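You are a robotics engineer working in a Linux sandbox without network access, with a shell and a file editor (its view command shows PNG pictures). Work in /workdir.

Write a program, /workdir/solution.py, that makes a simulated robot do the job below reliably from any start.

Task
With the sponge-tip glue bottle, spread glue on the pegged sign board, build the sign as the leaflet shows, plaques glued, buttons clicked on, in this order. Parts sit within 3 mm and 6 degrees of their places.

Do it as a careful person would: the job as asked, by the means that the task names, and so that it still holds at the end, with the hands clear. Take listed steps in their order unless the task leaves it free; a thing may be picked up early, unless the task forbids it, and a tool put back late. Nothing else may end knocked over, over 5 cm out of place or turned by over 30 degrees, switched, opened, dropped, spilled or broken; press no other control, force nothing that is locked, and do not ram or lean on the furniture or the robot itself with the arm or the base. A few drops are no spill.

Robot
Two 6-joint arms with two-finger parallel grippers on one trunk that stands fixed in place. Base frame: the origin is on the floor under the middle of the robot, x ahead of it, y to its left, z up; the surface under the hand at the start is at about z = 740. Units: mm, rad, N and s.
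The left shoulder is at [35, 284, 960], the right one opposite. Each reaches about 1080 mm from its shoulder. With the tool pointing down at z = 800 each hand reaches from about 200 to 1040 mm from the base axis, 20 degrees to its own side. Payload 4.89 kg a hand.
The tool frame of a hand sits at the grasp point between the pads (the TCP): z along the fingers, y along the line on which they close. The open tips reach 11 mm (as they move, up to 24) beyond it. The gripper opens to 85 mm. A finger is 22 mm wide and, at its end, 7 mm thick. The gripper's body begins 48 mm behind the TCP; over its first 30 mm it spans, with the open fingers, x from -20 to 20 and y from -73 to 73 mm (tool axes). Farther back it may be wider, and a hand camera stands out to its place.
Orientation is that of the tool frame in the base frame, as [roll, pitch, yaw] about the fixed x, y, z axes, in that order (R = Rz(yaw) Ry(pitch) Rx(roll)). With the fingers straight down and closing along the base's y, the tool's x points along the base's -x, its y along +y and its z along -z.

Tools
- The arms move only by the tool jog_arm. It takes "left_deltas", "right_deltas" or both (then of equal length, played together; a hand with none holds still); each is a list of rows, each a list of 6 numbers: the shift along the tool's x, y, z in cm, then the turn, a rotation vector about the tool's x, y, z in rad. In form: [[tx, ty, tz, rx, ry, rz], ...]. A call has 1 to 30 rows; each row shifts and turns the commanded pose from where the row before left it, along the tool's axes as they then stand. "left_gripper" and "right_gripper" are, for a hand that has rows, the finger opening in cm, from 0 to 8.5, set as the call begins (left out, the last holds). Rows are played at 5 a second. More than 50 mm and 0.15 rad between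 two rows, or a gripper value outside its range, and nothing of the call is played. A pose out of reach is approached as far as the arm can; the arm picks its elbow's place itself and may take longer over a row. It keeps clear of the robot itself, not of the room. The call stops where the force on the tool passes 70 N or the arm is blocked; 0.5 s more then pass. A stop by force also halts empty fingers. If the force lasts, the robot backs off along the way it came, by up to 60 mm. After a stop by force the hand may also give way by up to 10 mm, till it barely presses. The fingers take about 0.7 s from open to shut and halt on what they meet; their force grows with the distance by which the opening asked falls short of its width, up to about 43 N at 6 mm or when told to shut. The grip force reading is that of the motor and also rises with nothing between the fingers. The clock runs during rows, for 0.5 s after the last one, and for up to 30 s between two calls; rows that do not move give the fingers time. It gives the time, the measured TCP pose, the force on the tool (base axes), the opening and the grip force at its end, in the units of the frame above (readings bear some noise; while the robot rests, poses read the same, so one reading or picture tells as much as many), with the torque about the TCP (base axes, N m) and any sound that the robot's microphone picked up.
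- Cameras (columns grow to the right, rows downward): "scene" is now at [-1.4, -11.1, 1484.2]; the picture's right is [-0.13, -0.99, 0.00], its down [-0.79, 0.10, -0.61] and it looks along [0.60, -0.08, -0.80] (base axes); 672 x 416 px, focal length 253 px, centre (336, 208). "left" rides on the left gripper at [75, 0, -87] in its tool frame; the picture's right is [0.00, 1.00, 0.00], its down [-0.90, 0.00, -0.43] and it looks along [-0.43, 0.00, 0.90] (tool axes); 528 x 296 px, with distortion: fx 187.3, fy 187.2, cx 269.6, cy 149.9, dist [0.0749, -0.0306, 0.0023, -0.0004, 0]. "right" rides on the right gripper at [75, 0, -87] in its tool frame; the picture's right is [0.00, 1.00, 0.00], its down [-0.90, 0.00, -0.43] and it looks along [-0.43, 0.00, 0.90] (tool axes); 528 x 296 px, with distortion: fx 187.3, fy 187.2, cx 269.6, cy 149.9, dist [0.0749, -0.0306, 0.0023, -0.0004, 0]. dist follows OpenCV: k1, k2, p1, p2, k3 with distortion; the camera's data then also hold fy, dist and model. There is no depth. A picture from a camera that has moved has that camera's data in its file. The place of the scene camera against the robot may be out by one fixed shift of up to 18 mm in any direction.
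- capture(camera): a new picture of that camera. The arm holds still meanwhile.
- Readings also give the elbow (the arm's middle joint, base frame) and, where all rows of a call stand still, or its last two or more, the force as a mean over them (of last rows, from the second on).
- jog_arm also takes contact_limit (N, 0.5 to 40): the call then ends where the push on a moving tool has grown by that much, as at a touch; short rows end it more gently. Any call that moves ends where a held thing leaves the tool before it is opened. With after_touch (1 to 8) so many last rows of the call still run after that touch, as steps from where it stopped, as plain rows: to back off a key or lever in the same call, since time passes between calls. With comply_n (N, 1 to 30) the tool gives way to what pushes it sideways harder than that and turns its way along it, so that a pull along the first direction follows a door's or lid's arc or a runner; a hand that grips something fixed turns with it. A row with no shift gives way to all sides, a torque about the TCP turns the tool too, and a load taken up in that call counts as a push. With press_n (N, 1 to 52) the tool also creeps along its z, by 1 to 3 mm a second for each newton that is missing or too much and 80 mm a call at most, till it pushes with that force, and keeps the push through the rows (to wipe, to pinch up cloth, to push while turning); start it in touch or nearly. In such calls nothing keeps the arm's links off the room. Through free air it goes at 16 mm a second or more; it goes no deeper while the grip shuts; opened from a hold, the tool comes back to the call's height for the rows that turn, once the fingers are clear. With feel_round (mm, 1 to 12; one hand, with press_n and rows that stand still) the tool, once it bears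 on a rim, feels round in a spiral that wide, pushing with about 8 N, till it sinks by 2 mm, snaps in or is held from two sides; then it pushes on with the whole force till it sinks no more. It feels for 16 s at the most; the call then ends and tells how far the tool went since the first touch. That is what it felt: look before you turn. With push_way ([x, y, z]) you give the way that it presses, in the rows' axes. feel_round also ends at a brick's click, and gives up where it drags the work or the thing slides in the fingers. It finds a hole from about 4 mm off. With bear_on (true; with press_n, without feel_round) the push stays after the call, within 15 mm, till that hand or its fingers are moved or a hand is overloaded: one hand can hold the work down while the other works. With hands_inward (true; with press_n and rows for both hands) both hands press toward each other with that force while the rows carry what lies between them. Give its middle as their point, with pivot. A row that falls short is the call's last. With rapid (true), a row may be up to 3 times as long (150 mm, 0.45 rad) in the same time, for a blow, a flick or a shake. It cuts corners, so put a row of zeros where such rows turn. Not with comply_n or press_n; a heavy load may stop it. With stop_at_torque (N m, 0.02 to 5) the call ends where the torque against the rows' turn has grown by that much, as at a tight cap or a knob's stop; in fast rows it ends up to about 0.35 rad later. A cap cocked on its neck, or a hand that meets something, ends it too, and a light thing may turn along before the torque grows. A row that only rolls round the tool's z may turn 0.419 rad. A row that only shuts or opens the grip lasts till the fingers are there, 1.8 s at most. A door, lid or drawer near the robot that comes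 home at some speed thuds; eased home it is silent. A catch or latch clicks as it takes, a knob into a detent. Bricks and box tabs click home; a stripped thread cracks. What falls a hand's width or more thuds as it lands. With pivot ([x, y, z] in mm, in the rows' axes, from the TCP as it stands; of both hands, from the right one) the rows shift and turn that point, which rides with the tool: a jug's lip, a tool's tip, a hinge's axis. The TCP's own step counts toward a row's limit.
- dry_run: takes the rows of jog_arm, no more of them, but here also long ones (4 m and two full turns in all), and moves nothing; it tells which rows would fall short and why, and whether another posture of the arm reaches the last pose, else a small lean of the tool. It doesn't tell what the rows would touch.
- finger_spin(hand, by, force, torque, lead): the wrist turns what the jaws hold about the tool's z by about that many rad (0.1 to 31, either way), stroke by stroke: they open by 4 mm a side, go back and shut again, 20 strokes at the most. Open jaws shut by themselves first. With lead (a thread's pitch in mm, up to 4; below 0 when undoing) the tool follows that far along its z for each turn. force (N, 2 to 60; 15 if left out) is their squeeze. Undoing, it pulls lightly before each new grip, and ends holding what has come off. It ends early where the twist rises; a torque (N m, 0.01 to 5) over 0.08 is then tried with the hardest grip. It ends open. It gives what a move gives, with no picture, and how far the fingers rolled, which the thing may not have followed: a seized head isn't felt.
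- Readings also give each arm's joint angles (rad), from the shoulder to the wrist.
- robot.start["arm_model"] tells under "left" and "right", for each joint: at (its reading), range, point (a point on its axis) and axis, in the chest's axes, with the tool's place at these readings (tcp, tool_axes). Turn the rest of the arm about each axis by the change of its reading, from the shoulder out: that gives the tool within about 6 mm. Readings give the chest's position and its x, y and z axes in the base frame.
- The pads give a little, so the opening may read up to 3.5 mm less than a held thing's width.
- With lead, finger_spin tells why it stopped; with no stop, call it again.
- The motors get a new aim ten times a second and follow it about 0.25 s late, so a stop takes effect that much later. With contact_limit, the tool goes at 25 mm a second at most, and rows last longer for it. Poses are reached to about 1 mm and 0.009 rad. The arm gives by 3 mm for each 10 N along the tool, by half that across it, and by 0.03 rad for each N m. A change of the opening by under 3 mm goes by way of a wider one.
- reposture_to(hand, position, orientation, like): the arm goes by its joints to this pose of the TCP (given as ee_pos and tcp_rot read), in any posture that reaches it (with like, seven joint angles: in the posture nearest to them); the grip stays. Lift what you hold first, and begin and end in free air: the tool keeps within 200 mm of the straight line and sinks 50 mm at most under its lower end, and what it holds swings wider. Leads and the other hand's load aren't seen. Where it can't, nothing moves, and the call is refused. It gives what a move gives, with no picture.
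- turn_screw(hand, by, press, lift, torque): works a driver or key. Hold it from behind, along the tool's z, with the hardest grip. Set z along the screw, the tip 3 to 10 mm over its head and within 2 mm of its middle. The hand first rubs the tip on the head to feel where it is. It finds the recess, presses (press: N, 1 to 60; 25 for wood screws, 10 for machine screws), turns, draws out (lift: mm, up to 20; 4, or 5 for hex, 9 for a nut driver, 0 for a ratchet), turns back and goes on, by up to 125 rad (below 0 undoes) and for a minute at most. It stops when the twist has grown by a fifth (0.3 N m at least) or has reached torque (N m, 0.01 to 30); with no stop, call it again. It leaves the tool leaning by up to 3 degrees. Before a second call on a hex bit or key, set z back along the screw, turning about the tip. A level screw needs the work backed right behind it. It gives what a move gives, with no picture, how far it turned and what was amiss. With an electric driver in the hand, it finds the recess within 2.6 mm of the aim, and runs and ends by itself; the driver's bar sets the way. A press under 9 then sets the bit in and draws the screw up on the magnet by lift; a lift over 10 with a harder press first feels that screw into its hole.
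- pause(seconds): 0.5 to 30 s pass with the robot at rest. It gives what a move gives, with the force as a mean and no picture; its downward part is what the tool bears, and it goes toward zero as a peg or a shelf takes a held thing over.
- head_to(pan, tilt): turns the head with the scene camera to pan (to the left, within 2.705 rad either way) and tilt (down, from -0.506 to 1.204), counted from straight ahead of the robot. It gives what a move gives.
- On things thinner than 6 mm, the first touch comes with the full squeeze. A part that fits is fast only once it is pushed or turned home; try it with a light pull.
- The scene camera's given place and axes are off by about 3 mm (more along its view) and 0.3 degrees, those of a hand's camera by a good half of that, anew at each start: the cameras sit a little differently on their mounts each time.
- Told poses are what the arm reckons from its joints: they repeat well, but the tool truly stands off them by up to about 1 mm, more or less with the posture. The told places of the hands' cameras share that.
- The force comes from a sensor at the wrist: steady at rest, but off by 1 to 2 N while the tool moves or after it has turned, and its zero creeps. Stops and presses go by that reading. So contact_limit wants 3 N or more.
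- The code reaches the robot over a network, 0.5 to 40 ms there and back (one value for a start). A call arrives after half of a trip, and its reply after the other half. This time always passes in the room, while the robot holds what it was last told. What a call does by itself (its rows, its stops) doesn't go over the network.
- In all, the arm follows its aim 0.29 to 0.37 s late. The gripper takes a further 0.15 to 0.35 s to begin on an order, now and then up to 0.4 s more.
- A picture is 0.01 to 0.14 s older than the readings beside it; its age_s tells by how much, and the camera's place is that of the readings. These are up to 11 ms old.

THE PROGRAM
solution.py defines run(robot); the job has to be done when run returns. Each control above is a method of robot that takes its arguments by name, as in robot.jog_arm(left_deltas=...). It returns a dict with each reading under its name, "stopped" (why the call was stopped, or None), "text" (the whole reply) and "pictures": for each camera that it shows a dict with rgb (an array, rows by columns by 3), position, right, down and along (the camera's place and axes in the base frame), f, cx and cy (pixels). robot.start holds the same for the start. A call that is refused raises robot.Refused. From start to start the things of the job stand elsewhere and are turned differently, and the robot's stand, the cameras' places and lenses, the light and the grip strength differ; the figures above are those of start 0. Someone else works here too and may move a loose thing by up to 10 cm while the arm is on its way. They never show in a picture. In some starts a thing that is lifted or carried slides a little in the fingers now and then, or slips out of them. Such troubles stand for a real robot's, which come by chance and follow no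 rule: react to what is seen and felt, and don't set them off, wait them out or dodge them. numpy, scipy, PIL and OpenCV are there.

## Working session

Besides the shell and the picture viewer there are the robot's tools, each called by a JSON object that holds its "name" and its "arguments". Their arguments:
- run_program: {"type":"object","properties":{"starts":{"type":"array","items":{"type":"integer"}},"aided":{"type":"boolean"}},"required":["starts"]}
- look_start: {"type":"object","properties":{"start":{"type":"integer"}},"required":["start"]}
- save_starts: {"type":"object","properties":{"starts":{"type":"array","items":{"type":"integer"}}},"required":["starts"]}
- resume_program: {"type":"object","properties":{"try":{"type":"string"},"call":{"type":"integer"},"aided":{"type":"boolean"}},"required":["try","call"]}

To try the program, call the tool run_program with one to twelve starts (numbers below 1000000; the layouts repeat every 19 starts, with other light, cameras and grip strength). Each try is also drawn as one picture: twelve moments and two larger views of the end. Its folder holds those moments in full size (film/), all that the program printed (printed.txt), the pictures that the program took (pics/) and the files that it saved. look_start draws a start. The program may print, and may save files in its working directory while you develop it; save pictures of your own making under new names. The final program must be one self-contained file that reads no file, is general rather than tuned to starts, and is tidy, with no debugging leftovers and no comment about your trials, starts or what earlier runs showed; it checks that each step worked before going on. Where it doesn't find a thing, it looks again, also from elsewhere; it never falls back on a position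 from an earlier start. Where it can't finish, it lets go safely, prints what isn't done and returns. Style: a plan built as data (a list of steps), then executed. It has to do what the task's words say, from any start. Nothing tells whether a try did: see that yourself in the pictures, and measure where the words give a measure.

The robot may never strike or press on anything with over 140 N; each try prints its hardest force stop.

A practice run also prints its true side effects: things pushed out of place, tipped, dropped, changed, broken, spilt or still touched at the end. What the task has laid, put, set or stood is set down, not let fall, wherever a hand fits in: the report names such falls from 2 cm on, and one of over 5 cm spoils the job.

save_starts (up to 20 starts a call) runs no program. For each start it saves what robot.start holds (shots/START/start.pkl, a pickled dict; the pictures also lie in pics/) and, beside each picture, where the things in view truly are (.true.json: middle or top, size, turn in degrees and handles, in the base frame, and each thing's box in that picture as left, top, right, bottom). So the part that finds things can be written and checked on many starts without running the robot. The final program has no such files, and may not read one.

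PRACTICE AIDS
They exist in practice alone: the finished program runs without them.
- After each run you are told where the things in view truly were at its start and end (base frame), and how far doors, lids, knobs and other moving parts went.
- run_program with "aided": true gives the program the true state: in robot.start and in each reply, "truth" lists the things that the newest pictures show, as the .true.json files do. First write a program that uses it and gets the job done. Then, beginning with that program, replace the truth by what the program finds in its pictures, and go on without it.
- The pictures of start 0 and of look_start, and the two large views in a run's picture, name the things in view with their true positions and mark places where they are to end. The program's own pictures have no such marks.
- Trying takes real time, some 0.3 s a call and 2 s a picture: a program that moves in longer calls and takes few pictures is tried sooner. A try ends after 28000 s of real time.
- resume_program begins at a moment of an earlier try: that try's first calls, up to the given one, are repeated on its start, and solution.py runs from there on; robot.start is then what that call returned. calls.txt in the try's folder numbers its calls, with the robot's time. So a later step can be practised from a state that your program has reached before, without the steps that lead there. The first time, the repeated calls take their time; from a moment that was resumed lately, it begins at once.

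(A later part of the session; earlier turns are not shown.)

```bash
cd /workdir && cat src/00_head.py src/10_shapes.py src/20_gripper.py src/30_view.py
```

```text
"""Glues and builds the HO HO HO sign.

Every thing is found by fitting its known shape to the pictures of the hand cameras. The job is a
list of steps (make_plan) that Job executes one by one, checking each by sight and touch.
Lengths are in mm, angles in rad; a pose is a 4 x 4 matrix.
"""
import itertools
from dataclasses import dataclass

import cv2
import numpy as np
from numpy.linalg import inv, norm
from scipy.spatial import cKDTree
from scipy.spatial.transform import Rotation

PI = np.pi
UP = np.array([0.0, 0.0, 1.0])
TABLE_Z = 740.0
MAT_THICKNESS = 6.0
HALF_TABLE = 600.0      # from the board to the table's ends


# ---------------------------------------------------------------------------------------------
# Poses
# ---------------------------------------------------------------------------------------------

def shift(x=0.0, y=0.0, z=0.0):
    pose = np.eye(4)
    pose[:3, 3] = x, y, z
    return pose


def turn(x=0.0, y=0.0, z=0.0):
    pose = np.eye(4)
    pose[:3, :3] = cv2.Rodrigues(np.array([x, y, z], float))[0]
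    return pose


def motion(six):
    """The pose for a shift and a rotation vector."""
    return shift(*six[:3]) @ turn(*six[3:6])


def rotvec(pose):
    return Rotation.from_matrix(pose[:3, :3]).as_rotvec()


def apply(pose, points):
    return np.asarray(points, float) @ pose[:3, :3].T + pose[:3, 3]


def place_of(pose):
    return pose[:3, 3].copy()


def moved_to(pose, place):
    return shift(*(np.asarray(place) - pose[:3, 3])) @ pose


def at_height(pose, z):
    return shift(z=z - pose[2, 3]) @ pose


def nudged(pose, six):
    """The pose shifted along, and turned on the spot about, the outer frame's axes."""
    return moved_to(turn(*six[3:6]) @ pose, pose[:3, 3] + six[:3])


def offset(start, end):
    """The nudge that leads from one pose to another."""
    return np.r_[end[:3, 3] - start[:3, 3], rotvec(end @ inv(start))]


def yaw_of(pose):
    return np.arctan2(pose[1, 0], pose[0, 0])


def tilt_of(pose):
    return np.arccos(np.clip(pose[2, 2], -1, 1))


def is_upright(pose):
    return tilt_of(pose) < 0.45


def levelled(pose):
    """A round thing's pose, spun so that its y axis is level if it has tipped over."""
    if np.sin(tilt_of(pose)) < 0.3:
        return pose
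    return shift(*place_of(pose)) @ turn(z=np.arctan2(pose[1, 2], pose[0, 2])) @ turn(y=tilt_of(pose))


def gap(a, b):
    """Level distance between two poses."""
    return norm(a[:2, 3] - b[:2, 3])


def unit(vectors):
    vectors = np.asarray(vectors, float)
    return vectors / (norm(vectors, axis=-1, keepdims=True) + 1e-9)


def wrap(angle, period=2 * PI):
    return (angle + period / 2) % period - period / 2


# ---------------------------------------------------------------------------------------------
# Shapes
# ---------------------------------------------------------------------------------------------

# A sample of an edge: its place, its direction, the normals of the two faces that meet there, the
# way out of the coloured side, the height of the wall it borders and the length it stands for.
# A sharp edge shows even where both faces do; a tinted one borders the colour that the shape is
# sought by; a painted one lies flat on a face.
EDGE = np.dtype([("at", float, 3), ("along", float, 3), ("face1", float, 3), ("face2", float, 3),
                 ("out", float, 3), ("wall", float), ("length", float),
                 ("sharp", bool), ("tinted", bool), ("painted", bool)])


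def edge_samples(at, along, face1, face2, length, out=None, wall=0.0, sharp=True, tinted=True,
                 painted=False):
    edges = np.zeros(len(at), EDGE)
    out = unit(np.add(face1, face2)) if out is None else out
    values = at, along, face1, face2, out, wall, length, sharp, tinted, painted
    for name, value in zip(EDGE.names, values):
        edges[name] = value
    return edges


class Shape:
    """Edge samples for fitting, and solids (pose, lower corner, upper corner, test) for hiding."""

    def __init__(self, edges, solids=()):
        self.edges, self.solids = edges, list(solids)

    def __add__(self, other):
        return Shape(np.concatenate([self.edges, other.edges]), self.solids + other.solids)

    def placed(self, pose):
        edges = self.edges.copy()
        edges["at"] = apply(pose, edges["at"])
        for name in ("along", "face1", "face2", "out"):
            edges[name] = edges[name] @ pose[:3, :3].T
        return Shape(edges, [(pose @ own, *rest) for own, *rest in self.solids])

    def untinted(self):
        edges = self.edges.copy()
        edges["tinted"] = False
        return Shape(edges, self.solids)

    def hides(self, points, eye, steps=np.geomspace(1.5, 60, 14)):
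        """Which of the points the shape hides from the eye."""
        probes = points[:, None] + steps[:, None] * unit(eye - points)[:, None]
        probes, inside = probes.reshape(-1, 3), np.zeros(len(points) * len(steps), bool)
        for pose, low, high, test in self.solids:
            local = (probes - pose[:3, 3]) @ pose[:3, :3]
            near = np.flatnonzero((local[:, 0] > low[0]) & (local[:, 0] < high[0]))
            near = near[((local[near] > low) & (local[near] < high)).all(1)]
            inside[near] |= test(local[near])
        return inside.reshape(len(points), len(steps)).any(1)

    def seen_from(self, eye):
        """The samples that show from the eye, and which of them bound the sought colour."""
        edges = self.edges
        sight = eye - edges["at"]
        front1, front2 = ((edges[face] * sight).sum(1) > 0 for face in ("face1", "face2"))
        outline = front1 != front2
        shown = np.flatnonzero(outline | (front1 & edges["sharp"]))
        shown = shown[~self.hides(edges["at"][shown] + 0.3 * edges["out"][shown], eye)]
        return edges[shown], (edges["tinted"] & (outline | edges["painted"]))[shown]


def join(shapes):
    first, *rest = shapes
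    return sum(rest, first)


def spaced(start, end, spacing):
    """Evenly spaced points inside a segment, and their spacing."""
    start, end = np.asarray(start, float), np.asarray(end, float)
    count = max(1, round(norm(end - start) / spacing))
    return start + np.outer((np.arange(count) + 0.5) / count, end - start), norm(end - start) / count


def rounded_box(width, depth, radius=0.0, centre=(0, 0), corner_points=7):
    """A counter-clockwise outline."""
    points = []
    for quarter, (sx, sy) in enumerate(((1, 1), (-1, 1), (-1, -1), (1, -1))):
        for angle in (quarter + np.linspace(0, 1, corner_points if radius else 1)) * PI / 2:
            points.append((sx * (width / 2 - radius) + radius * np.cos(angle),
                           sy * (depth / 2 - radius) + radius * np.sin(angle)))
    points = np.array(points) + centre
    return points[norm(points - np.roll(points, 1, 0), axis=1) > 1e-6]


def prism(outline, height, cutouts=(), spacing=2.0):
    """An outline with cut-outs, extruded along z about its middle."""
    edges = []
    for loop in [np.asarray(outline, float)] + [np.asarray(c, float)[::-1] for c in cutouts]:
        for start, end in zip(loop, np.roll(loop, -1, 0)):
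            along = unit([*(end - start), 0])
            for side in (1, -1):
                at, length = spaced([*start, side * height / 2], [*end, side * height / 2], spacing)
                edges.append(edge_samples(at, along, side * UP, np.cross(along, UP), length,
                                          wall=height))
    high = np.r_[np.abs(outline).max(0), height / 2]
    mask = np.zeros((4 * high[1::-1] * 2 + 2).astype(int), np.uint8)
    cv2.fillPoly(mask, [np.int32((np.asarray(loop) + high[:2]) * 4 * 16)
                        for loop in (outline, *cutouts)], 1, shift=4)
    mask = cv2.erode(mask, np.ones((3, 3)), borderValue=0) > 0

    def test(points):
        return mask[tuple(np.rint((points + high)[:, 1::-1] * 4).astype(int).T)]
    return Shape(np.concatenate(edges), [(np.eye(4), -high, high, test)])


def lathe(profile, sharp=(), bands=None, facets=24, spacing=2.0):
    """A profile of (radius, z) points, running upwards on the outside, turned about z.

    sharp lists the points that form a visible rim. Where only some stretches of z have the sought
    colour, bands lists them.
    """
    profile = np.array(profile, float)
    angles = np.arange(facets) * 2 * PI / facets

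    def around(radial, axial, lead=0.0):
        return np.c_[radial * np.cos(angles + lead), radial * np.sin(angles + lead),
                     np.full(facets, axial)]

    def tinted(z):
        return bands is None or any(low <= z <= high for low, high in bands)

    slopes = unit(np.diff(profile, axis=0))
    normals = slopes[:, ::-1] * (1, -1)
    edges = []
    for start, end, slope, normal in zip(profile, profile[1:], slopes, normals):
        points, length = spaced(start, end, spacing)
        for point in points if normal[0] > 0.05 else ():
            edges.append(edge_samples(
                around(*point), around(*slope), around(*normal, -PI / facets),
                around(*normal, PI / facets), length, sharp=False, tinted=tinted(point[1])))
    for i, (radius, z) in list(enumerate(profile))[1:-1]:
        border = int(tinted(z - 0.1)) - int(tinted(z + 0.1))
        edges.append(edge_samples(
            around(radius, z), around(1, 0, PI / 2), around(*normals[i - 1]), around(*normals[i]),
            2 * PI * radius / facets, border * UP if border else None,
            sharp=i in sharp or border != 0, tinted=tinted(z), painted=border != 0))
    high, low = profile.max(0), profile[:, 1].min()
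    mask = np.zeros((int((high[1] - low) * 4) + 2, int(high[0] * 6) + 2), np.uint8)
    cv2.fillPoly(mask, [np.int32((profile - (0, low)) * 4 * 16)], 1, shift=4)
    mask = cv2.erode(mask, np.ones((3, 3))) > 0

    def test(points):
        return mask[np.rint((points[:, 2] - low) * 4).astype(int),
                    np.rint(norm(points[:, :2], axis=1) * 4).astype(int)]
    corners = np.array([-high[0], -high[0], low]), np.array([high[0], high[0], high[1]])
    return Shape(np.concatenate(edges), [(np.eye(4), *corners, test)])


# ---------------------------------------------------------------------------------------------
# The gripper's shape, in the tool frame
# ---------------------------------------------------------------------------------------------

WIDE_OPEN = 85.0
FINGERS_DOWN = turn(y=PI)
CAMERA_IN_TOOL = np.array([75.0, 0.0, -87.0])
CORNERS = np.array(list(itertools.product((-1, 1), repeat=3)))


def tip_reach(opening):
    """How far the fingertips stand beyond the TCP; they swing on links 57.5 mm long."""
    return np.sqrt(57.5 ** 2 - (opening / 2 - 5.7) ** 2) - 33.2


def gripper_boxes(opening):
    """Pose and half sizes of boxes round the gripper: the pads first, wrist and camera last."""
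    y, tip = opening / 2, tip_reach(opening)
    bars = [((y + 3.75, tip - 38), (y + 3.75, tip), 11, 3.75),
            ((y + 10.5, tip - 38), (y + 10.5, tip - 6.5), 9, 3.75),
            ((y + 7.5, tip - 52), (y + 7.5, tip - 38), 14, 7),
            ((y + 7.5, tip - 43), (y + 33, tip - 55), 14, 6),
            ((13, -77), (y + 6, tip - 46), 19.5, 7),
            ((y / 5 + 55, -88), (y + 28, tip - 48), 14, 7.5)]
    boxes = []
    for start, end, half_width, half_thickness in bars:
        middle, (dy, dz) = np.add(start, end) / 2, np.subtract(end, start)
        for side in (1, -1):
            boxes.append((shift(0, side * middle[0], middle[1]) @ turn(-np.arctan2(side * dy, dz)),
                          (half_width, half_thickness, np.hypot(dy, dz) / 2)))
    return boxes + [(shift(z=-70), (20, 20, 22)), (shift(z=-90), (30, 40, 20)),
                    (shift(-5, 0, -140), (50, 45, 60)), (shift(68, 0, -103), (28, 26, 22))]


def clearance(tool, opening, points):
    """The least distance between the gripper and any of the points that its tips go past."""
    local = apply(inv(tool), points)
    local = local[(norm(local - (0, 0, -70), axis=1) < 170) & (local[:, 2] < tip_reach(opening) + 0.3)]
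    least = 60.0
    for pose, half in gripper_boxes(opening) if len(local) else ():
        beyond = np.abs((local - pose[:3, 3]) @ pose[:3, :3]) - half
        least = min(least, (norm(np.maximum(beyond, 0), axis=1) + np.minimum(beyond.max(1), 0)).min())
    return least


def gripper_cloud(opening):
    return np.vstack([apply(pose, list(itertools.product(
        *(np.linspace(-size, size, int(size / 8) + 2) for size in half))))
        for pose, half in gripper_boxes(opening)])


# ---------------------------------------------------------------------------------------------
# Pictures
# ---------------------------------------------------------------------------------------------

def ramp(values, zero, one):
    return np.clip((values - zero) / (one - zero), 0, 1)


def sample(image, pixels, how=cv2.INTER_LINEAR):
    """The image's values at an array (rows, columns, 2) of pixel positions."""
    return cv2.remap(image, pixels.astype(np.float32), None, how, borderMode=cv2.BORDER_REPLICATE)


class View:
    """A white-balanced picture with its camera. A hand's view also knows where its gripper is."""

    def __init__(self, picture, mount=np.eye(4), tool=None, opening=None):
        self.told = shift(*picture["position"])
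        self.told[:3, :3] = Rotation.from_matrix(
            np.array([picture["right"], picture["down"], picture["along"]]).T).as_matrix()
        self.mount, self.tool = mount, tool
        self.focal = np.array([picture["f"], picture.get("fy", picture["f"])])
        self.centre = np.array([picture["cx"], picture["cy"]]) - 0.5
        self.dist = np.array(picture.get("dist", np.zeros(5)), float)
        image = cv2.GaussianBlur(np.asarray(picture["rgb"], np.float32), (0, 0), 0.7)
        peak = image.max(2)
        grey = (image.min(2) > 0.83 * peak) & (peak > 0.55 * np.percentile(peak, 97))
        self.image = image / np.median(image[grey] if grey.any() else peak.reshape(-1, 1), 0)
        self.clear = np.zeros(peak.shape, np.float32)
        self.clear[3:-3, 3:-3] = 1
        self.cues = {}
        if tool is not None:
            for pose, half in gripper_boxes(opening)[:-2]:
                self.cover(apply(tool @ pose, CORNERS * half))

    @property
    def camera(self):
        return self.told @ self.mount

    def to_pixels(self, points):
        """Projects points given in the camera's frame; those outside the lens land far away."""
        depth = np.maximum(points[..., 2], 1.0)
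        x, y = points[..., 0] / depth, points[..., 1] / depth
        k1, k2, p1, p2, k3 = self.dist
        r2 = np.minimum(x * x + y * y, 3.0)
        radial = 1 + r2 * (k1 + r2 * (k2 + r2 * k3))
        skew = np.clip(2 * (p1 * y + p2 * x), -0.1, 0.1)
        return np.stack([x * (radial + skew) + p2 * r2, y * (radial + skew) + p1 * r2],
                        -1) * self.focal + self.centre

    def project(self, points):
        return self.to_pixels(apply(inv(self.camera), points))

    def cover(self, points, mask=None):
        """Marks the hull of the points as hiding whatever lies behind it."""
        mask = self.clear if mask is None else mask
        pixels = self.project(points)
        if np.abs(pixels).max() < 3000:
            hull = cv2.convexHull(np.int32(pixels))
            cv2.fillConvexPoly(mask, hull, 0)
            cv2.polylines(mask, [hull], True, 0, 5)

    def cue(self, name):
        """How much each pixel looks like a material, from 0 to 1."""
        if name not in self.cues:
            red, green, blue = np.moveaxis(self.image + 0.04, 2, 0)
            self.cues[name] = CUES[name](np.log(red / green), np.log(green / blue),
                                         self.image.mean(2) + 0.005).astype(np.float32)
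        return self.cues[name]


# Materials by redness (log red/green), yellowness (log green/blue) and brightness.
CUES = {
    "red": lambda r, y, light: ramp(r - y, 0.2, 0.7),
    "green": lambda r, y, light: ramp(r, 0.0, -0.25) * ramp(y + 0.2 * r, -0.02, 0.08),
    "teal": lambda r, y, light: ramp(r, -0.05, -0.35) * ramp(y + 0.2 * r, 0.14, 0.06),
    "label": lambda r, y, light: ramp(r, -0.03, -0.2) * ramp(y + 0.2 * r, 0.1, 0.04),
    "gold": lambda r, y, light: ramp(y, 0.3, 0.48) * ramp(y - r, 0.1, 0.22) * ramp(r, 0.0, 0.12),
    "walnut": lambda r, y, light: (ramp(r, 0.08, 0.18) * ramp(r - y, -0.09, -0.01)
                                   * ramp(r - y, 0.4, 0.2) * ramp(light, 0.8, 0.6)),
    "mat": lambda r, y, light: ramp(np.hypot(r - 0.2, y - 0.3), 0.12, 0.06),
    "dowel": lambda r, y, light: ramp(r + y, 0.05, 0.45),
    "ink": lambda r, y, light: ramp(light, 0.85, 0.45),
    "checks": lambda r, y, light: (np.tanh(7 * np.log(light / cv2.GaussianBlur(light, (0, 0), 7)))
                                   * ramp(np.hypot(r, y), 0.4, 0.25) * 0.8),
    "white": lambda r, y, light: ramp(np.hypot(r, y), 0.2, 0.1) * ramp(light, 0.45, 0.7),
}


class Sighting:
    """The edges of a shape as one view should show them, and their matches in that view."""

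    def __init__(self, view, shape, pose, cue, behind=()):
        """With a cue, only the borders of that colour are used. behind lists (shape, pose) pairs
        of things that may hide some of the edges."""
        eye = apply(inv(pose), place_of(view.camera))
        edges, bounding = shape.seen_from(eye)
        edges = edges[bounding] if cue else edges
        self.view, self.cue, self.full_length = view, cue, 1e-9
        if len(edges):
            pixels, _, scale, stretch = self.lay(edges, inv(view.camera) @ pose)
            keep = sample(view.clear, pixels[None])[0] > 0.99
            for other, where in behind:
                keep[keep] = ~other.hides(apply(inv(where) @ pose, edges["at"][keep]),
                                          apply(inv(where), place_of(view.camera)),
                                          np.arange(3.0, 110, 4))
            share = np.minimum(edges["length"] * stretch / 2.5, 1.5)
            self.full_length += share.sum()
            wall = edges["wall"] * scale * (edges["face2"] * unit(eye - edges["at"])).sum(1)
            trust = np.where((wall > 0.3) & (wall < 3) & (cue is None), 0.1, 1.0)
            edges, share, trust = edges[keep], share[keep], trust[keep]
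        else:
            share = trust = np.zeros(0)
        self.edges, self.share, self.trust = edges, share, trust

    def lay(self, edges, in_camera):
        """Pixels, outward normals, pixels per mm, and pixels per mm along each edge."""
        rotation = in_camera[:3, :3].T
        points = apply(in_camera, edges["at"])
        pixels = self.view.to_pixels(points)
        along = self.view.to_pixels(points + edges["along"] @ rotation) - pixels
        out = self.view.to_pixels(points + edges["out"] @ rotation) - pixels
        normals = unit(along[:, ::-1] * (1, -1))
        normals *= np.sign((normals * out).sum(1))[:, None]
        return pixels, normals, self.view.focal[0] / np.maximum(points[:, 2], 1), norm(along, axis=1)

    def match(self, in_camera, reach):
        """Seeks each edge within reach pixels along its normal."""
        pixels, self.normals, _, _ = self.lay(self.edges, in_camera)
        half = 2 if self.cue else 1
        count = int(np.ceil(2 * reach)) + 1
        steps = np.arange(-count - half, count + half + 1) * 0.5
        line = pixels[:, None] + steps[:, None] * self.normals[:, None]
        side = 0.7 * (self.normals[:, ::-1] * (1, -1))[:, None]
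        image = self.view.cue(self.cue) if self.cue else self.view.image
        profile = sum(sample(image, line + s * side, cv2.INTER_CUBIC) for s in (-1, 1)) / 2
        step = profile[:, :-2 * half] - profile[:, 2 * half:]
        step, steps = step if self.cue else norm(step, axis=2), steps[half + 1:-half - 1]
        before, here, after = step[:, :-2], step[:, 1:-1], step[:, 2:]
        peaks = np.where((here >= before) & (here > after), np.maximum(here, 0), 0)
        appeal = np.minimum(peaks, 0.8) if self.cue else np.sqrt(peaks)
        best = np.arange(len(pixels)), (appeal * np.exp(-0.7 * (steps / reach) ** 2)).argmax(1)
        bend = np.minimum(before[best] - 2 * here[best] + after[best], -1e-6)
        found = steps[best[1]] + np.clip(0.25 * (before[best] - after[best]) / bend, -0.3, 0.3)
        self.targets = pixels + found[:, None] * self.normals
        self.strength = ramp(peaks[best], *((0.08, 0.4) if self.cue else (0.03, 0.12)))
        self.weights = self.strength * self.share * self.trust

    def misses(self, in_camera):
        pixels = self.view.to_pixels(apply(in_camera, self.edges["at"]))
        return ((pixels - self.targets) * self.normals).sum(1)

    def support(self, in_camera):
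        """The length of edge that the picture bears out."""
        close = ramp(np.abs(self.misses(in_camera)), *((1.8, 0.8) if self.cue else (1.0, 0.4)))
        return (self.strength * self.share * close).sum()


def adjust(sightings, in_cameras, spread, reaches, start=None):
    """Robust least squares: finds the numbers for which in_cameras(numbers), the shape's pose in
    each camera, lays the edges on the pictures. spread is how far each number may be from zero."""
    spread = np.asarray(spread, float)
    numbers = np.zeros(len(spread)) if start is None else start

    def misses(at):
        return np.concatenate([s.misses(pose) for s, pose in zip(sightings, in_cameras(at))])

    for reach in reaches if sightings else ():
        for sighting, pose in zip(sightings, in_cameras(numbers)):
            sighting.match(pose, reach)
        weights = np.concatenate([s.weights for s in sightings]) / (0.3 + 0.25 * reach) ** 2
        miss = misses(numbers)
        slopes = np.array([misses(numbers + 1e-3 * row) - miss for row in np.diag(spread)]).T / 1e-3
        change = np.zeros(len(spread))
        for tolerance in reach * np.array([1.0, 0.5, 0.3, 0.25]):
            weighted = slopes.T * (weights / (1 + ((miss + slopes @ change) / tolerance) ** 2))
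            change = -np.linalg.solve(weighted @ slopes + np.eye(len(spread)),
                                      weighted @ miss + numbers / spread)
        numbers = numbers + change * spread
    return numbers


@dataclass
class Fit:
    pose: np.ndarray
    score: float    # the share of the edges in view that the pictures bear out
    seen: float     # how much of the shape the views show together, 1 for one whole view
    colour: float = 1.0     # the share of the outline that borders the right colour

    @property
    def belief(self):
        return np.sqrt(self.score * self.colour) * min(1.0, self.seen / 0.4)


def fit(views, shape, pose, spread, reaches, cue=None, behind=(), start=None):
    """Fits a shape to the views, within spread (along and about the base axes) of a pose."""
    numbers = np.zeros(6) if start is None else offset(pose, start)
    sightings = [Sighting(view, shape, nudged(pose, numbers), cue, behind) for view in views]
    sightings = [s for s in sightings if len(s.edges) > 3]
    cameras = [inv(s.view.camera) for s in sightings]

    def in_cameras(at):
        moved = nudged(pose, at)
        return [camera @ moved for camera in cameras]

    numbers = adjust(sightings, in_cameras, spread, reaches, numbers)
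    support = sum(s.support(p) for s, p in zip(sightings, in_cameras(numbers)))
    return Fit(nudged(pose, numbers), support / (sum(s.share.sum() for s in sightings) + 1e-9),
               sum(s.share.sum() / s.full_length for s in sightings))
```

```bash
cd /workdir && cat src/40_kinds.py src/50_search.py src/60_arm.py
```

```text
# ---------------------------------------------------------------------------------------------
# The things of the kit. A part's frame is at its middle, with the board's axes once it is on.
# The board's frame is in the middle of its face: x to the sign's right, y to its top.
# ---------------------------------------------------------------------------------------------

BOARD_HEIGHT = 13.7
ROWS = (94.0, 0.0, -94.0)
ROW_PEGS = (-42.25, -11.75, 11.75, 42.25)
PEGS = ([(x, y, 2.5, 19.7) for x in ROW_PEGS for y in ROWS]     # x, y, radius, height
        + [(0, y, 2.5, 9.7) for y in (47, -47)]
        + [(x, y, 3.0, 20.0) for x in (40, -40) for y in (147, -147)]
        + [(x, y, 3.0, 28.0) for x in (72, -72) for y in (143, -143)])


@dataclass(eq=False)
class Kind:
    name: str
    cue: str
    shape: Shape
    count: int = 1
    folds: int = 2          # in how many turns about z it looks the same; 0 if it is round
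    grips: tuple = ()       # ways to pinch it: (x, y, turn of the pads' line from y, width)
    depths: tuple = ()      # how far below its top the fingertips may go, the best first
    attitudes: list = None  # ways in which it may lie, over the ground at the origin
    probes: list = None     # (point, cue, weight) to seek it by, if not by its outline
    detail: float = 7.0     # how far off a guess may be before its edges get mixed up
    lookalikes: object = None   # gives, for a pose, others in which it looks much the same
    cloud: np.ndarray = None    # points that stand for it as an obstacle

    def __post_init__(self):
        points = self.shape.edges["at"]
        self.half = np.abs(points).max(0)
        if self.cloud is None:
            self.cloud = points[np.unique(np.rint(points / 3.5), axis=0, return_index=True)[1]]
        if self.attitudes is None:
            steps = int(norm(self.half[:2]) * 2 * PI / self.folds / 4) + 2 if self.folds else 1
            self.attitudes = [shift(z=-points[:, 2].min()) @ turn(z=angle) for angle in
                              np.arange(steps) * 2 * PI / max(self.folds, 1) / steps]

    def turns(self):
        """The turns that leave it looking the same."""
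        folds = self.folds or 12
        return [turn(z=2 * PI * i / folds) for i in range(folds)]


def holes(places, radius):
    return [rounded_box(2 * radius, 2 * radius, radius, place, 5) for place in places]


def board_shape():
    pegs = [lathe([(0, 0), (radius, 0), (radius, height - 1.9), (radius - 0.87, height), (0, height)],
                  sharp=(3,), facets=16, spacing=3).placed(shift(x, y))
            for x, y, radius, height in PEGS]
    plank = prism(rounded_box(159.4, 309.6), BOARD_HEIGHT, spacing=4).untinted()
    return join(pegs + [plank.placed(shift(z=-BOARD_HEIGHT / 2))])


def plaque_shape():
    """A drilled plate with the borders of the gingham checks on its paper side."""
    shape = prism(rounded_box(116, 58), 8, holes([(x, 0) for x in ROW_PEGS], 2.9)).untinted()
    lines = np.r_[-57, -45.5 + 12.5 * np.arange(9)], np.r_[-28, -21 + 12.5 * np.arange(4), 28]
    for axis, across in enumerate(np.eye(3)[:2]):
        along, others = np.eye(3)[1 - axis], lines[1 - axis]
        for i, line in enumerate(lines[axis][1:-1]):
            for start, end in zip(others + 1.5, others[1:] - 1.5):
                at, length = spaced(start * along, end * along, 3)
                shape += Shape(edge_samples(at + line * across + 4 * UP, along, UP, UP, length,
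                                            across if i % 2 else -across, painted=True))
    return shape


def snowflake_shape():
    side = np.array([(8.44, 2.16), (11.96, 4.61), (15.0, 1.1)])
    arm = np.vstack([side * (1, -1), side[::-1], (5.28, 3.05)])
    outline = np.vstack([arm @ turn(z=i * PI / 3)[:2, :2].T for i in range(6)])
    return prism(outline, 10, holes([(0, 0)], 2.7), spacing=1.5)


def letter_kind(letter, colour, count):
    drilled = holes([(-15.25, 0), (15.25, 0)], 2.75)
    if letter == "H":
        half = np.array([(21.9, -23.9), (21.9, 23.9), (8.5, 23.9), (8.5, 5.5), (-8.5, 5.5), (-8.5, 23.9)])
        shape, grips = prism(np.vstack([half, -half]), 12, drilled), [(12, 0, 0, 48)]
    else:
        shape = prism(rounded_box(43.8, 47.8, 17), 12, [rounded_box(17, 25, 7.2)] + drilled)
        grips = [(0, 0, 0, 48)]
    return Kind(f"{colour} {letter}", colour, shape, count, grips=(*grips, (0, 0, PI / 2, 44)),
                depths=(8, 5.5))


def rail_shape(length, hole):
    """Its long edges say little about where it lies, so they count for less than ends and holes."""
    shape = prism(rounded_box(length, 16), 20, holes([(-hole, 0), (hole, 0)], 3.25), spacing=2.5)
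    shape.edges["length"][np.abs(shape.edges["along"][:, 0]) > 0.999] *= 60 / length
    return shape


def tipped(height, tilt, ways):
    """Attitudes tipped over by an angle in so many directions."""
    return [shift(z=height) @ turn(z=2 * PI * i / ways) @ turn(y=tilt) for i in range(ways)]


def bottle_kind():
    """The bottle's z runs from the sponge to its other end."""
    profile = [(0, -49), (9.7, -49), (9.7, -45.8), (12, -45.5), (12, -38), (16.6, -27.3),
               (16.6, 24), (16.6, 35), (16.6, 46), (13.3, 49), (0, 49)]
    probes = [((radius * np.cos(angle), radius * np.sin(angle), z), "label", weight)
              for radius, z, weight in ((16, 29.5, 0.1), (12, -42, 0.05))
              for angle in np.arange(10) * PI / 5]
    probes += [((0, 0, z), cue, weight) for z in (-20, 45, 49)
               for cue, weight in (("white", 0.04), ("label", -0.3))]
    attitudes = tipped(49, 0, 1)
    for tilt in (0.6, 0.9, 1.2, PI / 2):
        attitudes += tipped(49 * np.cos(tilt) + 16.6 * np.sin(tilt) ** 4, tilt, 24)
    return Kind("glue bottle", "label", lathe(profile, bands=[(-45.5, -38), (24, 35)], spacing=3),
                folds=0, attitudes=attitudes, probes=probes)


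def leaflet_kind():
    """A sheet on a sloping stand, with the two dark pictures of the finished sign."""
    slope = turn(PI / 3)
    shape = prism(rounded_box(420, 297), 1, spacing=8).placed(shift(y=156, z=-0.6)).untinted()
    for picture in ([(82.5, 17.5), (118, 17.5), (118, 85.6), (82.5, 85.6)],
                    [(-136, 32.5), (-94.4, 19), (-65.6, 83), (-106, 94)]):
        for start, end in zip(picture, np.roll(picture, -1, 0)):
            (at, length), along = spaced([*start, 0], [*end, 0], 3), unit([*(end - start), 0])
            shape += Shape(edge_samples(at, along, UP, UP, length, np.cross(along, UP), painted=True))
    face = apply(slope, list(itertools.product(range(-212, 213, 8), range(4, 310, 8), [1])))
    return Kind("leaflet", "ink", shape.placed(slope), folds=1, cloud=face, detail=12,
                attitudes=[turn(z=angle - PI / 2) for angle in np.arange(-0.4, 0.4, 0.03)])


LEAFLET = leaflet_kind()
BOARD = Kind("board", "dowel", board_shape())
PLAQUE = Kind("plaque", "checks", plaque_shape(), 3, depths=(6, 4.5), detail=5,
              grips=tuple((x, 0, 0, 58) for x in (15, 0, 30)), attitudes=tipped(4, 0, 72),
              lookalikes=lambda pose: [pose @ shift(-3.5, -4.5) @ turn(z=PI)])
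SNOWFLAKE = Kind("snowflake", "gold", snowflake_shape(), 2, folds=6, depths=(7.5, 5),
                 grips=((0, 0, PI / 2, 30),), detail=2.5, attitudes=tipped(5, 0, 48)[:8])
RED_H, GREEN_H = letter_kind("H", "red", 2), letter_kind("H", "green", 1)
RED_O, GREEN_O = letter_kind("O", "red", 2), letter_kind("O", "green", 1)
SHORT_RAIL = Kind("short rail", "walnut", rail_shape(126, 40), 2, depths=(12, 6),
                  grips=tuple((x, 0, 0, 16) for x in (0, 22, 45)))
LONG_RAIL = Kind("long rail", "walnut", rail_shape(310, 143).placed(turn(z=PI / 2)), 2,
                 depths=(12, 6), grips=tuple((0, y, PI / 2, 16) for y in (52, 40, 0, 85)))
BUTTON = Kind("button", "gold",
              lathe([(0, 2), (3.3, 2), (3.3, -7), (8, -7), (8, 2.7), (6.9, 5.2), (3.8, 7), (0, 7)],
                    sharp=(2, 3)), 4, folds=0, grips=((0, 0, 0, 16),), depths=(11.5, 9),
              lookalikes=lambda pose: [moved_to(attitude, place_of(pose)) for attitude in
                                       tipped(0, 0, 1) + tipped(0, PI, 1) + tipped(0, PI / 2, 10)])
BOTTLE = bottle_kind()
CUP = Kind("bottle stand", "teal",
           lathe([(18, -16), (20.5, -16), (20.5, 16), (18, 16), (18, -15.9)],
                 sharp=(2, 3), facets=36, spacing=4), folds=0)
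LOOSE_KINDS = (LONG_RAIL, SHORT_RAIL, PLAQUE, RED_H, RED_O, GREEN_H, GREEN_O, CUP, BOTTLE,
               SNOWFLAKE, BUTTON)


@dataclass(eq=False)
class Thing:
    kind: Kind
    pose: np.ndarray
    score: float = 1.0

    def cloud(self):
        return apply(self.pose, self.kind.cloud)

    def overlaps(self, other):
        """Whether a good share of either one lies within the other's bounds."""
        return any((np.abs(apply(inv(a.pose), b.cloud())) < a.kind.half + (1, 1, 5)).all(1).mean()
                   > 0.45 for a, b in ((self, other), (other, self)))


# ---------------------------------------------------------------------------------------------
# Finding things
# ---------------------------------------------------------------------------------------------

class Chart:
    """The views merged into maps of the table as seen from straight above."""
    CELL = 2.0
    BORDER = 90     # cells

    def __init__(self, views, low, high):
        self.views, self.layers = views, {}
        self.masks = [view.clear.copy() for view in views]
        self.grid = np.stack(np.meshgrid(*(np.arange(a, b, self.CELL, dtype=np.float32)
                                           for a, b in zip(low, high)), indexing="ij"), -1)

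    def blank(self, things):
        """Leaves out of the maps what is accounted for."""
        for thing, (view, mask) in itertools.product(things, zip(self.views, self.masks)):
            view.cover(thing.cloud(), mask)
            self.layers = {}

    def layer(self, cue, z):
        """A colour cue as it looks if what shows it lies at that height."""
        if (cue, z) not in self.layers:
            size = self.grid.shape[1::-1]
            coarse = cv2.resize(self.grid, (size[0] // 3, size[1] // 3))
            points = np.dstack([coarse, np.full(coarse.shape[:2], z)])
            total, weights = np.float32(0), np.float32(0.003)
            for view, mask in zip(self.views, self.masks):
                nearness = (300 / norm(place_of(view.camera) - points, axis=2)) ** 6
                pixels = cv2.resize(np.float32(view.project(points)), size)
                weight = sample(mask, pixels) * cv2.resize(np.float32(nearness), size)
                total, weights = total + weight * sample(view.cue(cue), pixels), weights + weight
            self.layers[cue, z] = np.pad(total / weights, self.BORDER, "edge")
        return self.layers[cue, z]

    def area(self, cue, z):
        """Points, 4 mm apart, of a flat area that shows a cue."""
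        mask = np.uint8(self.layer(cue, z)[self.BORDER:-self.BORDER, self.BORDER:-self.BORDER] > 0.5)
        points = self.grid[::2, ::2][cv2.morphologyEx(mask, cv2.MORPH_OPEN, np.ones((3, 3)))[::2, ::2] > 0]
        return np.c_[points, np.full(len(points), z)]

    def seeds(self, kind, ground, count):
        """The poses in which a kind of thing matches the maps best, for each way of lying."""
        rows, columns = self.grid.shape[:2]
        points, cues, weights = zip(*(kind.probes or outline_probes(kind)))
        for _, attitudes in itertools.groupby(kind.attitudes, lambda pose: pose[2, 3]):
            attitudes = list(attitudes)
            scores = np.zeros((len(attitudes), rows, columns), np.float32)
            for score, attitude in zip(scores, attitudes):
                cells = np.rint(apply(attitude, points) / (self.CELL, self.CELL, 6)).astype(int)
                for (row, column, z), cue, weight in zip(cells, cues, weights):
                    layer = self.layer(cue, ground + 6 * z)[row + self.BORDER:, column + self.BORDER:]
                    score += np.float32(weight) * layer[:rows, :columns]
            best = scores.max(0)
            peaks = np.argwhere((best >= cv2.dilate(best, np.ones((7, 7)))) & (best > 0.03))
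            for row, column in sorted(peaks, key=lambda peak: -best[tuple(peak)])[:count]:
                yield shift(*self.grid[row, column], ground) @ attitudes[scores[:, row, column].argmax()]


def outline_probes(kind, most=80):
    """Pairs of points on both sides of the colour's borders, as many facing each way."""
    edges = kind.shape.seen_from(1e5 * UP)[0]
    edges = edges[edges["tinted"] & (edges["at"][:, 2] > 0)]
    outs = unit(edges["out"] * (1, 1, 0))
    shares = np.cumsum(edges["length"] / ((outs @ outs.T) ** 2 @ edges["length"]))
    chosen = np.searchsorted(shares, shares[-1] * (np.arange(most) + 0.5) / most)
    return [(edges["at"][i] + side * min(2.5, 0.7 * kind.detail) * outs[i], kind.cue, -side / most)
            for side in (1, -1) for i in chosen]


def showing(views, kind, pose, most=3):
    """The nearest views in which a good part of a thing would show."""
    def share(view):
        return sample(view.clear, view.project(apply(pose, kind.cloud))[None]).mean()
    views = sorted(views, key=lambda view: norm(place_of(view.camera) - place_of(pose)))
    return [view for view in views if share(view) > 0.2][:most]


def identify(views, kind, pose, behind=(), lean=0.06, alone=False):
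    """Fits a kind of thing from a rough pose, first by its colour and then by all its edges.

    Unless the pose is to be tried alone, the kind's lookalike poses are tried too.
    """
    views = showing(views, kind, pose)
    if not views:
        return Fit(pose, 0.0, 0.0)
    reach = kind.detail * views[0].focal[0] / norm(place_of(views[0].camera) - place_of(pose))
    reaches = np.maximum(reach * np.array([1, 0.8, 0.7, 0.5, 0.3]), 1.5)

    def refined(seed):
        twist = 0.2 if kind.folds or np.sin(tilt_of(seed)) > 0.3 else 1e-3
        spread = np.array([8, 8, 5, lean, lean, twist])
        rough = fit(views, kind.shape, seed, spread / (1, 1, 2, 5, 5, 1), reaches[:2], kind.cue, behind)
        rough = fit(views, kind.shape, seed, spread, reaches[2:], kind.cue, behind, rough.pose)
        fine = fit(views, kind.shape, seed, spread, (2, 1.5, 1.2), None, behind, rough.pose)
        return Fit(fine.pose if kind.folds else levelled(fine.pose), fine.score, fine.seen, rough.score)

    others = kind.lookalikes(pose) if kind.lookalikes and not alone else []
    return max(map(refined, [pose] + others), key=lambda found: found.belief)


def confirm(view, kind, pose, behind=()):
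    """How well a view bears out, by edges and colour, that a thing has a pose."""
    edges, colour = (fit([view], kind.shape, pose, (0.5, 0.5, 0.3, 1e-3, 1e-3, 0.01), (2, 1.2), cue, behind)
                     for cue in (None, kind.cue if kind is not BOTTLE else None))
    return Fit(edges.pose, edges.score, edges.seen, colour.score)


def discover(chart, kind, count, known, ground=TABLE_Z + 4, guesses=()):
    """Up to count things of a kind that the chart's views show beside the known things."""
    found = []
    tall = [(thing.kind.shape, thing.pose) for thing in known if thing.kind in (BOTTLE, CUP)]
    others = [thing for thing in known if {kind, thing.kind} != {BOTTLE, CUP}]
    for seed in [*guesses, *chart.seeds(kind, ground, 6 + 5 * count)] if count else ():
        rivals = others + [thing for thing in found if thing.score > 0.55]
        if not any(Thing(kind, seed).overlaps(other) for other in rivals):
            result = identify(chart.views, kind, seed, tall)
            found.append(Thing(kind, result.pose, result.belief))
    kept = []
    for thing in sorted(found, key=lambda thing: -thing.score):
        if thing.score > 0.3 and not any(thing.overlaps(other) for other in others + kept):
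            kept.append(thing)
    return kept[:count]


def calibrate(views, shape, pose):
    """Finds how a hand's camera sits on its mount, and where the board is, from several views."""
    spread = (6, 6, 3, 0.002, 0.002, 0.03, 2, 2, 4, 0.004, 0.004, 0.007)
    numbers = np.zeros(12)

    def in_cameras(at):
        return [inv(view.told @ motion(at[6:])) @ nudged(pose, at) for view in views]

    for cue, reaches in (("dowel", (8, 6, 4, 3)), (None, (2, 1.5)), (None, (1.2, 1.2))):
        sightings = [Sighting(view, shape, nudged(pose, numbers), cue) for view in views]
        numbers = adjust(sightings, in_cameras, spread, reaches, numbers)
        for view in views:
            view.mount = motion(numbers[6:])
    return motion(numbers[6:]), nudged(pose, numbers)


# ---------------------------------------------------------------------------------------------
# The arms
# ---------------------------------------------------------------------------------------------

class Setback(Exception):
    """A step didn't go as meant; it may be tried again after a new look round."""


STILL = [0.0] * 6


class Arm:
    HAND_LENGTH, WRIST_LINK, SIDE_OFFSET, JOINT_RADIUS = 242.0, 100.0, 134.0, 56.0

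    def __init__(self, robot, hand):
        self.robot, self.hand = robot, hand
        self.side = 1 if hand == "left" else -1
        self.base = np.add(robot.start["chest position"], robot.start["arm_model"][hand]["point"][0])
        self.parking = shift(*(self.base + (420, -55 * self.side, 330))) @ FINGERS_DOWN
        self.wall = abs(self.base[1]) + 130     # the y beyond which a wall may stand
        self.mount = np.eye(4)      # how the camera truly sits, against its told place
        self.held = None            # a Thing, posed in the tool frame
        self.taken_from = None      # the pose in which that lay
        self.clicked = False
        self.read(robot.start)

    def read(self, reply):
        self.pose = shift(*reply[f"{self.hand}_ee_pos"])
        self.pose[:3, :3] = Rotation.from_euler("xyz", reply[f"{self.hand}_tcp_rot"]).as_matrix()
        self.opening = reply[f"{self.hand}_width"]
        self.clicked = self.clicked or any(word in str(reply.get("heard")) for word in ("snap", "click"))
        return reply

    def look(self):
        picture = self.robot.capture(camera=self.hand)["pictures"][self.hand]
        return View(picture, self.mount, self.pose, self.opening)

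    def links(self, pose):
        """The middles of the three wrist joints, from the hand back, and the elbow's axis."""
        wrist = place_of(pose) - self.HAND_LENGTH * pose[:3, 2]
        x, y = (wrist - self.base)[:2]
        aside = self.side * self.SIDE_OFFSET
        heading = np.arctan2(y, x) + np.arcsin(aside / max(np.hypot(x, y), 135))
        axis = np.array([-np.sin(heading), np.cos(heading), 0])
        bend = wrist - self.WRIST_LINK * unit(np.cross(pose[:3, 2], axis))
        return np.array([wrist, bend, bend + aside * axis]), axis

    def roll(self, pose):
        """The angle of the last joint."""
        axis = self.links(pose)[1]
        return np.arctan2(axis @ pose[:3, 0], axis @ pose[:3, 1])

    def ease(self, pose):
        """How far a pose lies within the arm's reach and keeps it off trunk and wall, in about mm."""
        wrist, _, forearm = self.links(pose)[0]
        stretch = norm(forearm - self.base)
        return min(800 - stretch, stretch - 170, norm((wrist - self.base)[:2]) - 290,
                   300 * (2.95 - abs(self.roll(pose))), apply(pose, CAMERA_IN_TOOL)[0] - 130,
                   wrist[0] - 220, self.wall - self.JOINT_RADIUS - forearm[1])

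    def line(self, start, end, step=45.0, turn_step=0.14):
        """Poses after start up to end. The wrist rolls the way that its range allows."""
        roll = self.roll(end) - self.roll(start)
        change = offset(start, end @ turn(z=-roll))
        angle = norm(change[3:] + roll * start[:3, 2])
        count = int(max(norm(change[:3]) / step, 1.05 * angle / turn_step)) + 1
        return [nudged(start, share * change) @ turn(z=share * roll)
                for share in np.arange(1, count + 1) / count]

    def play(self, rows, opening=None, **options):
        """Plays rows; any stop but an awaited touch is a setback."""
        if opening is not None:
            options[f"{self.hand}_gripper"] = float(np.clip(opening, 0, WIDE_OPEN)) / 10
        for first in range(0, len(rows), 30):
            options[f"{self.hand}_deltas"] = rows[first:first + 30]
            reply = self.read(self.robot.jog_arm(**options))
            if reply["stopped"] and ("as was asked" in reply["stopped"] or "feel_round" in options):
                break
            if reply["stopped"] or "out of reach" in reply["text"]:
                raise Setback(reply["stopped"] or "out of reach")
        return reply

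    def follow(self, poses, **options):
        steps = [inv(a) @ b for a, b in zip([self.pose] + poses, poses)]
        return self.play([[*map(float, place_of(step) / 10), *map(float, rotvec(step))]
                          for step in steps], **options)

    def go(self, goal, step=45.0, **options):
        return self.follow(self.line(self.pose, goal, step), **options)

    def rise(self, by):
        """After a press the arm's aim lies below the tool, so a first move may fall short."""
        goal = shift(z=by) @ self.pose
        for _ in range(2):
            if goal[2, 3] > self.pose[2, 3] + 6:
                self.follow(self.line(self.pose, goal, 20) + [goal])

    def touch_down(self, by, force, step=2.5):
        """Sinks by up to that much; tells whether the tool met something."""
        return bool(self.go(shift(z=-by) @ self.pose, step, contact_limit=force)["stopped"])

    def press(self, force, poses, **options):
        """Goes through the poses while pushing straight down."""
        way = [float(value) for value in -self.pose[2, :3]]
        return self.follow(poses, press_n=force, push_way=way, **options)

    def grip(self, opening):
        self.play([STILL], opening)

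    def settle(self, goal, points, tolerance=0.25):
        """Brings the tool to a pose so that the points (tool frame) are within the tolerance.

        The joints stick in small moves, so it comes in from a way off and then corrects.
        """
        run_up = nudged(goal, (1.5, 1.5, 4, 0, 0, 0.02))
        for attempt in range(9):
            approach = self.line(self.pose, run_up) + [run_up] + self.line(run_up, goal, 1.5)
            self.follow([goal, goal] if attempt % 5 else approach)
            misses = norm((apply(self.pose, points) - apply(goal, points))[:, :2], axis=1)
            if misses.max() < tolerance + 0.04 * attempt:
                break
```

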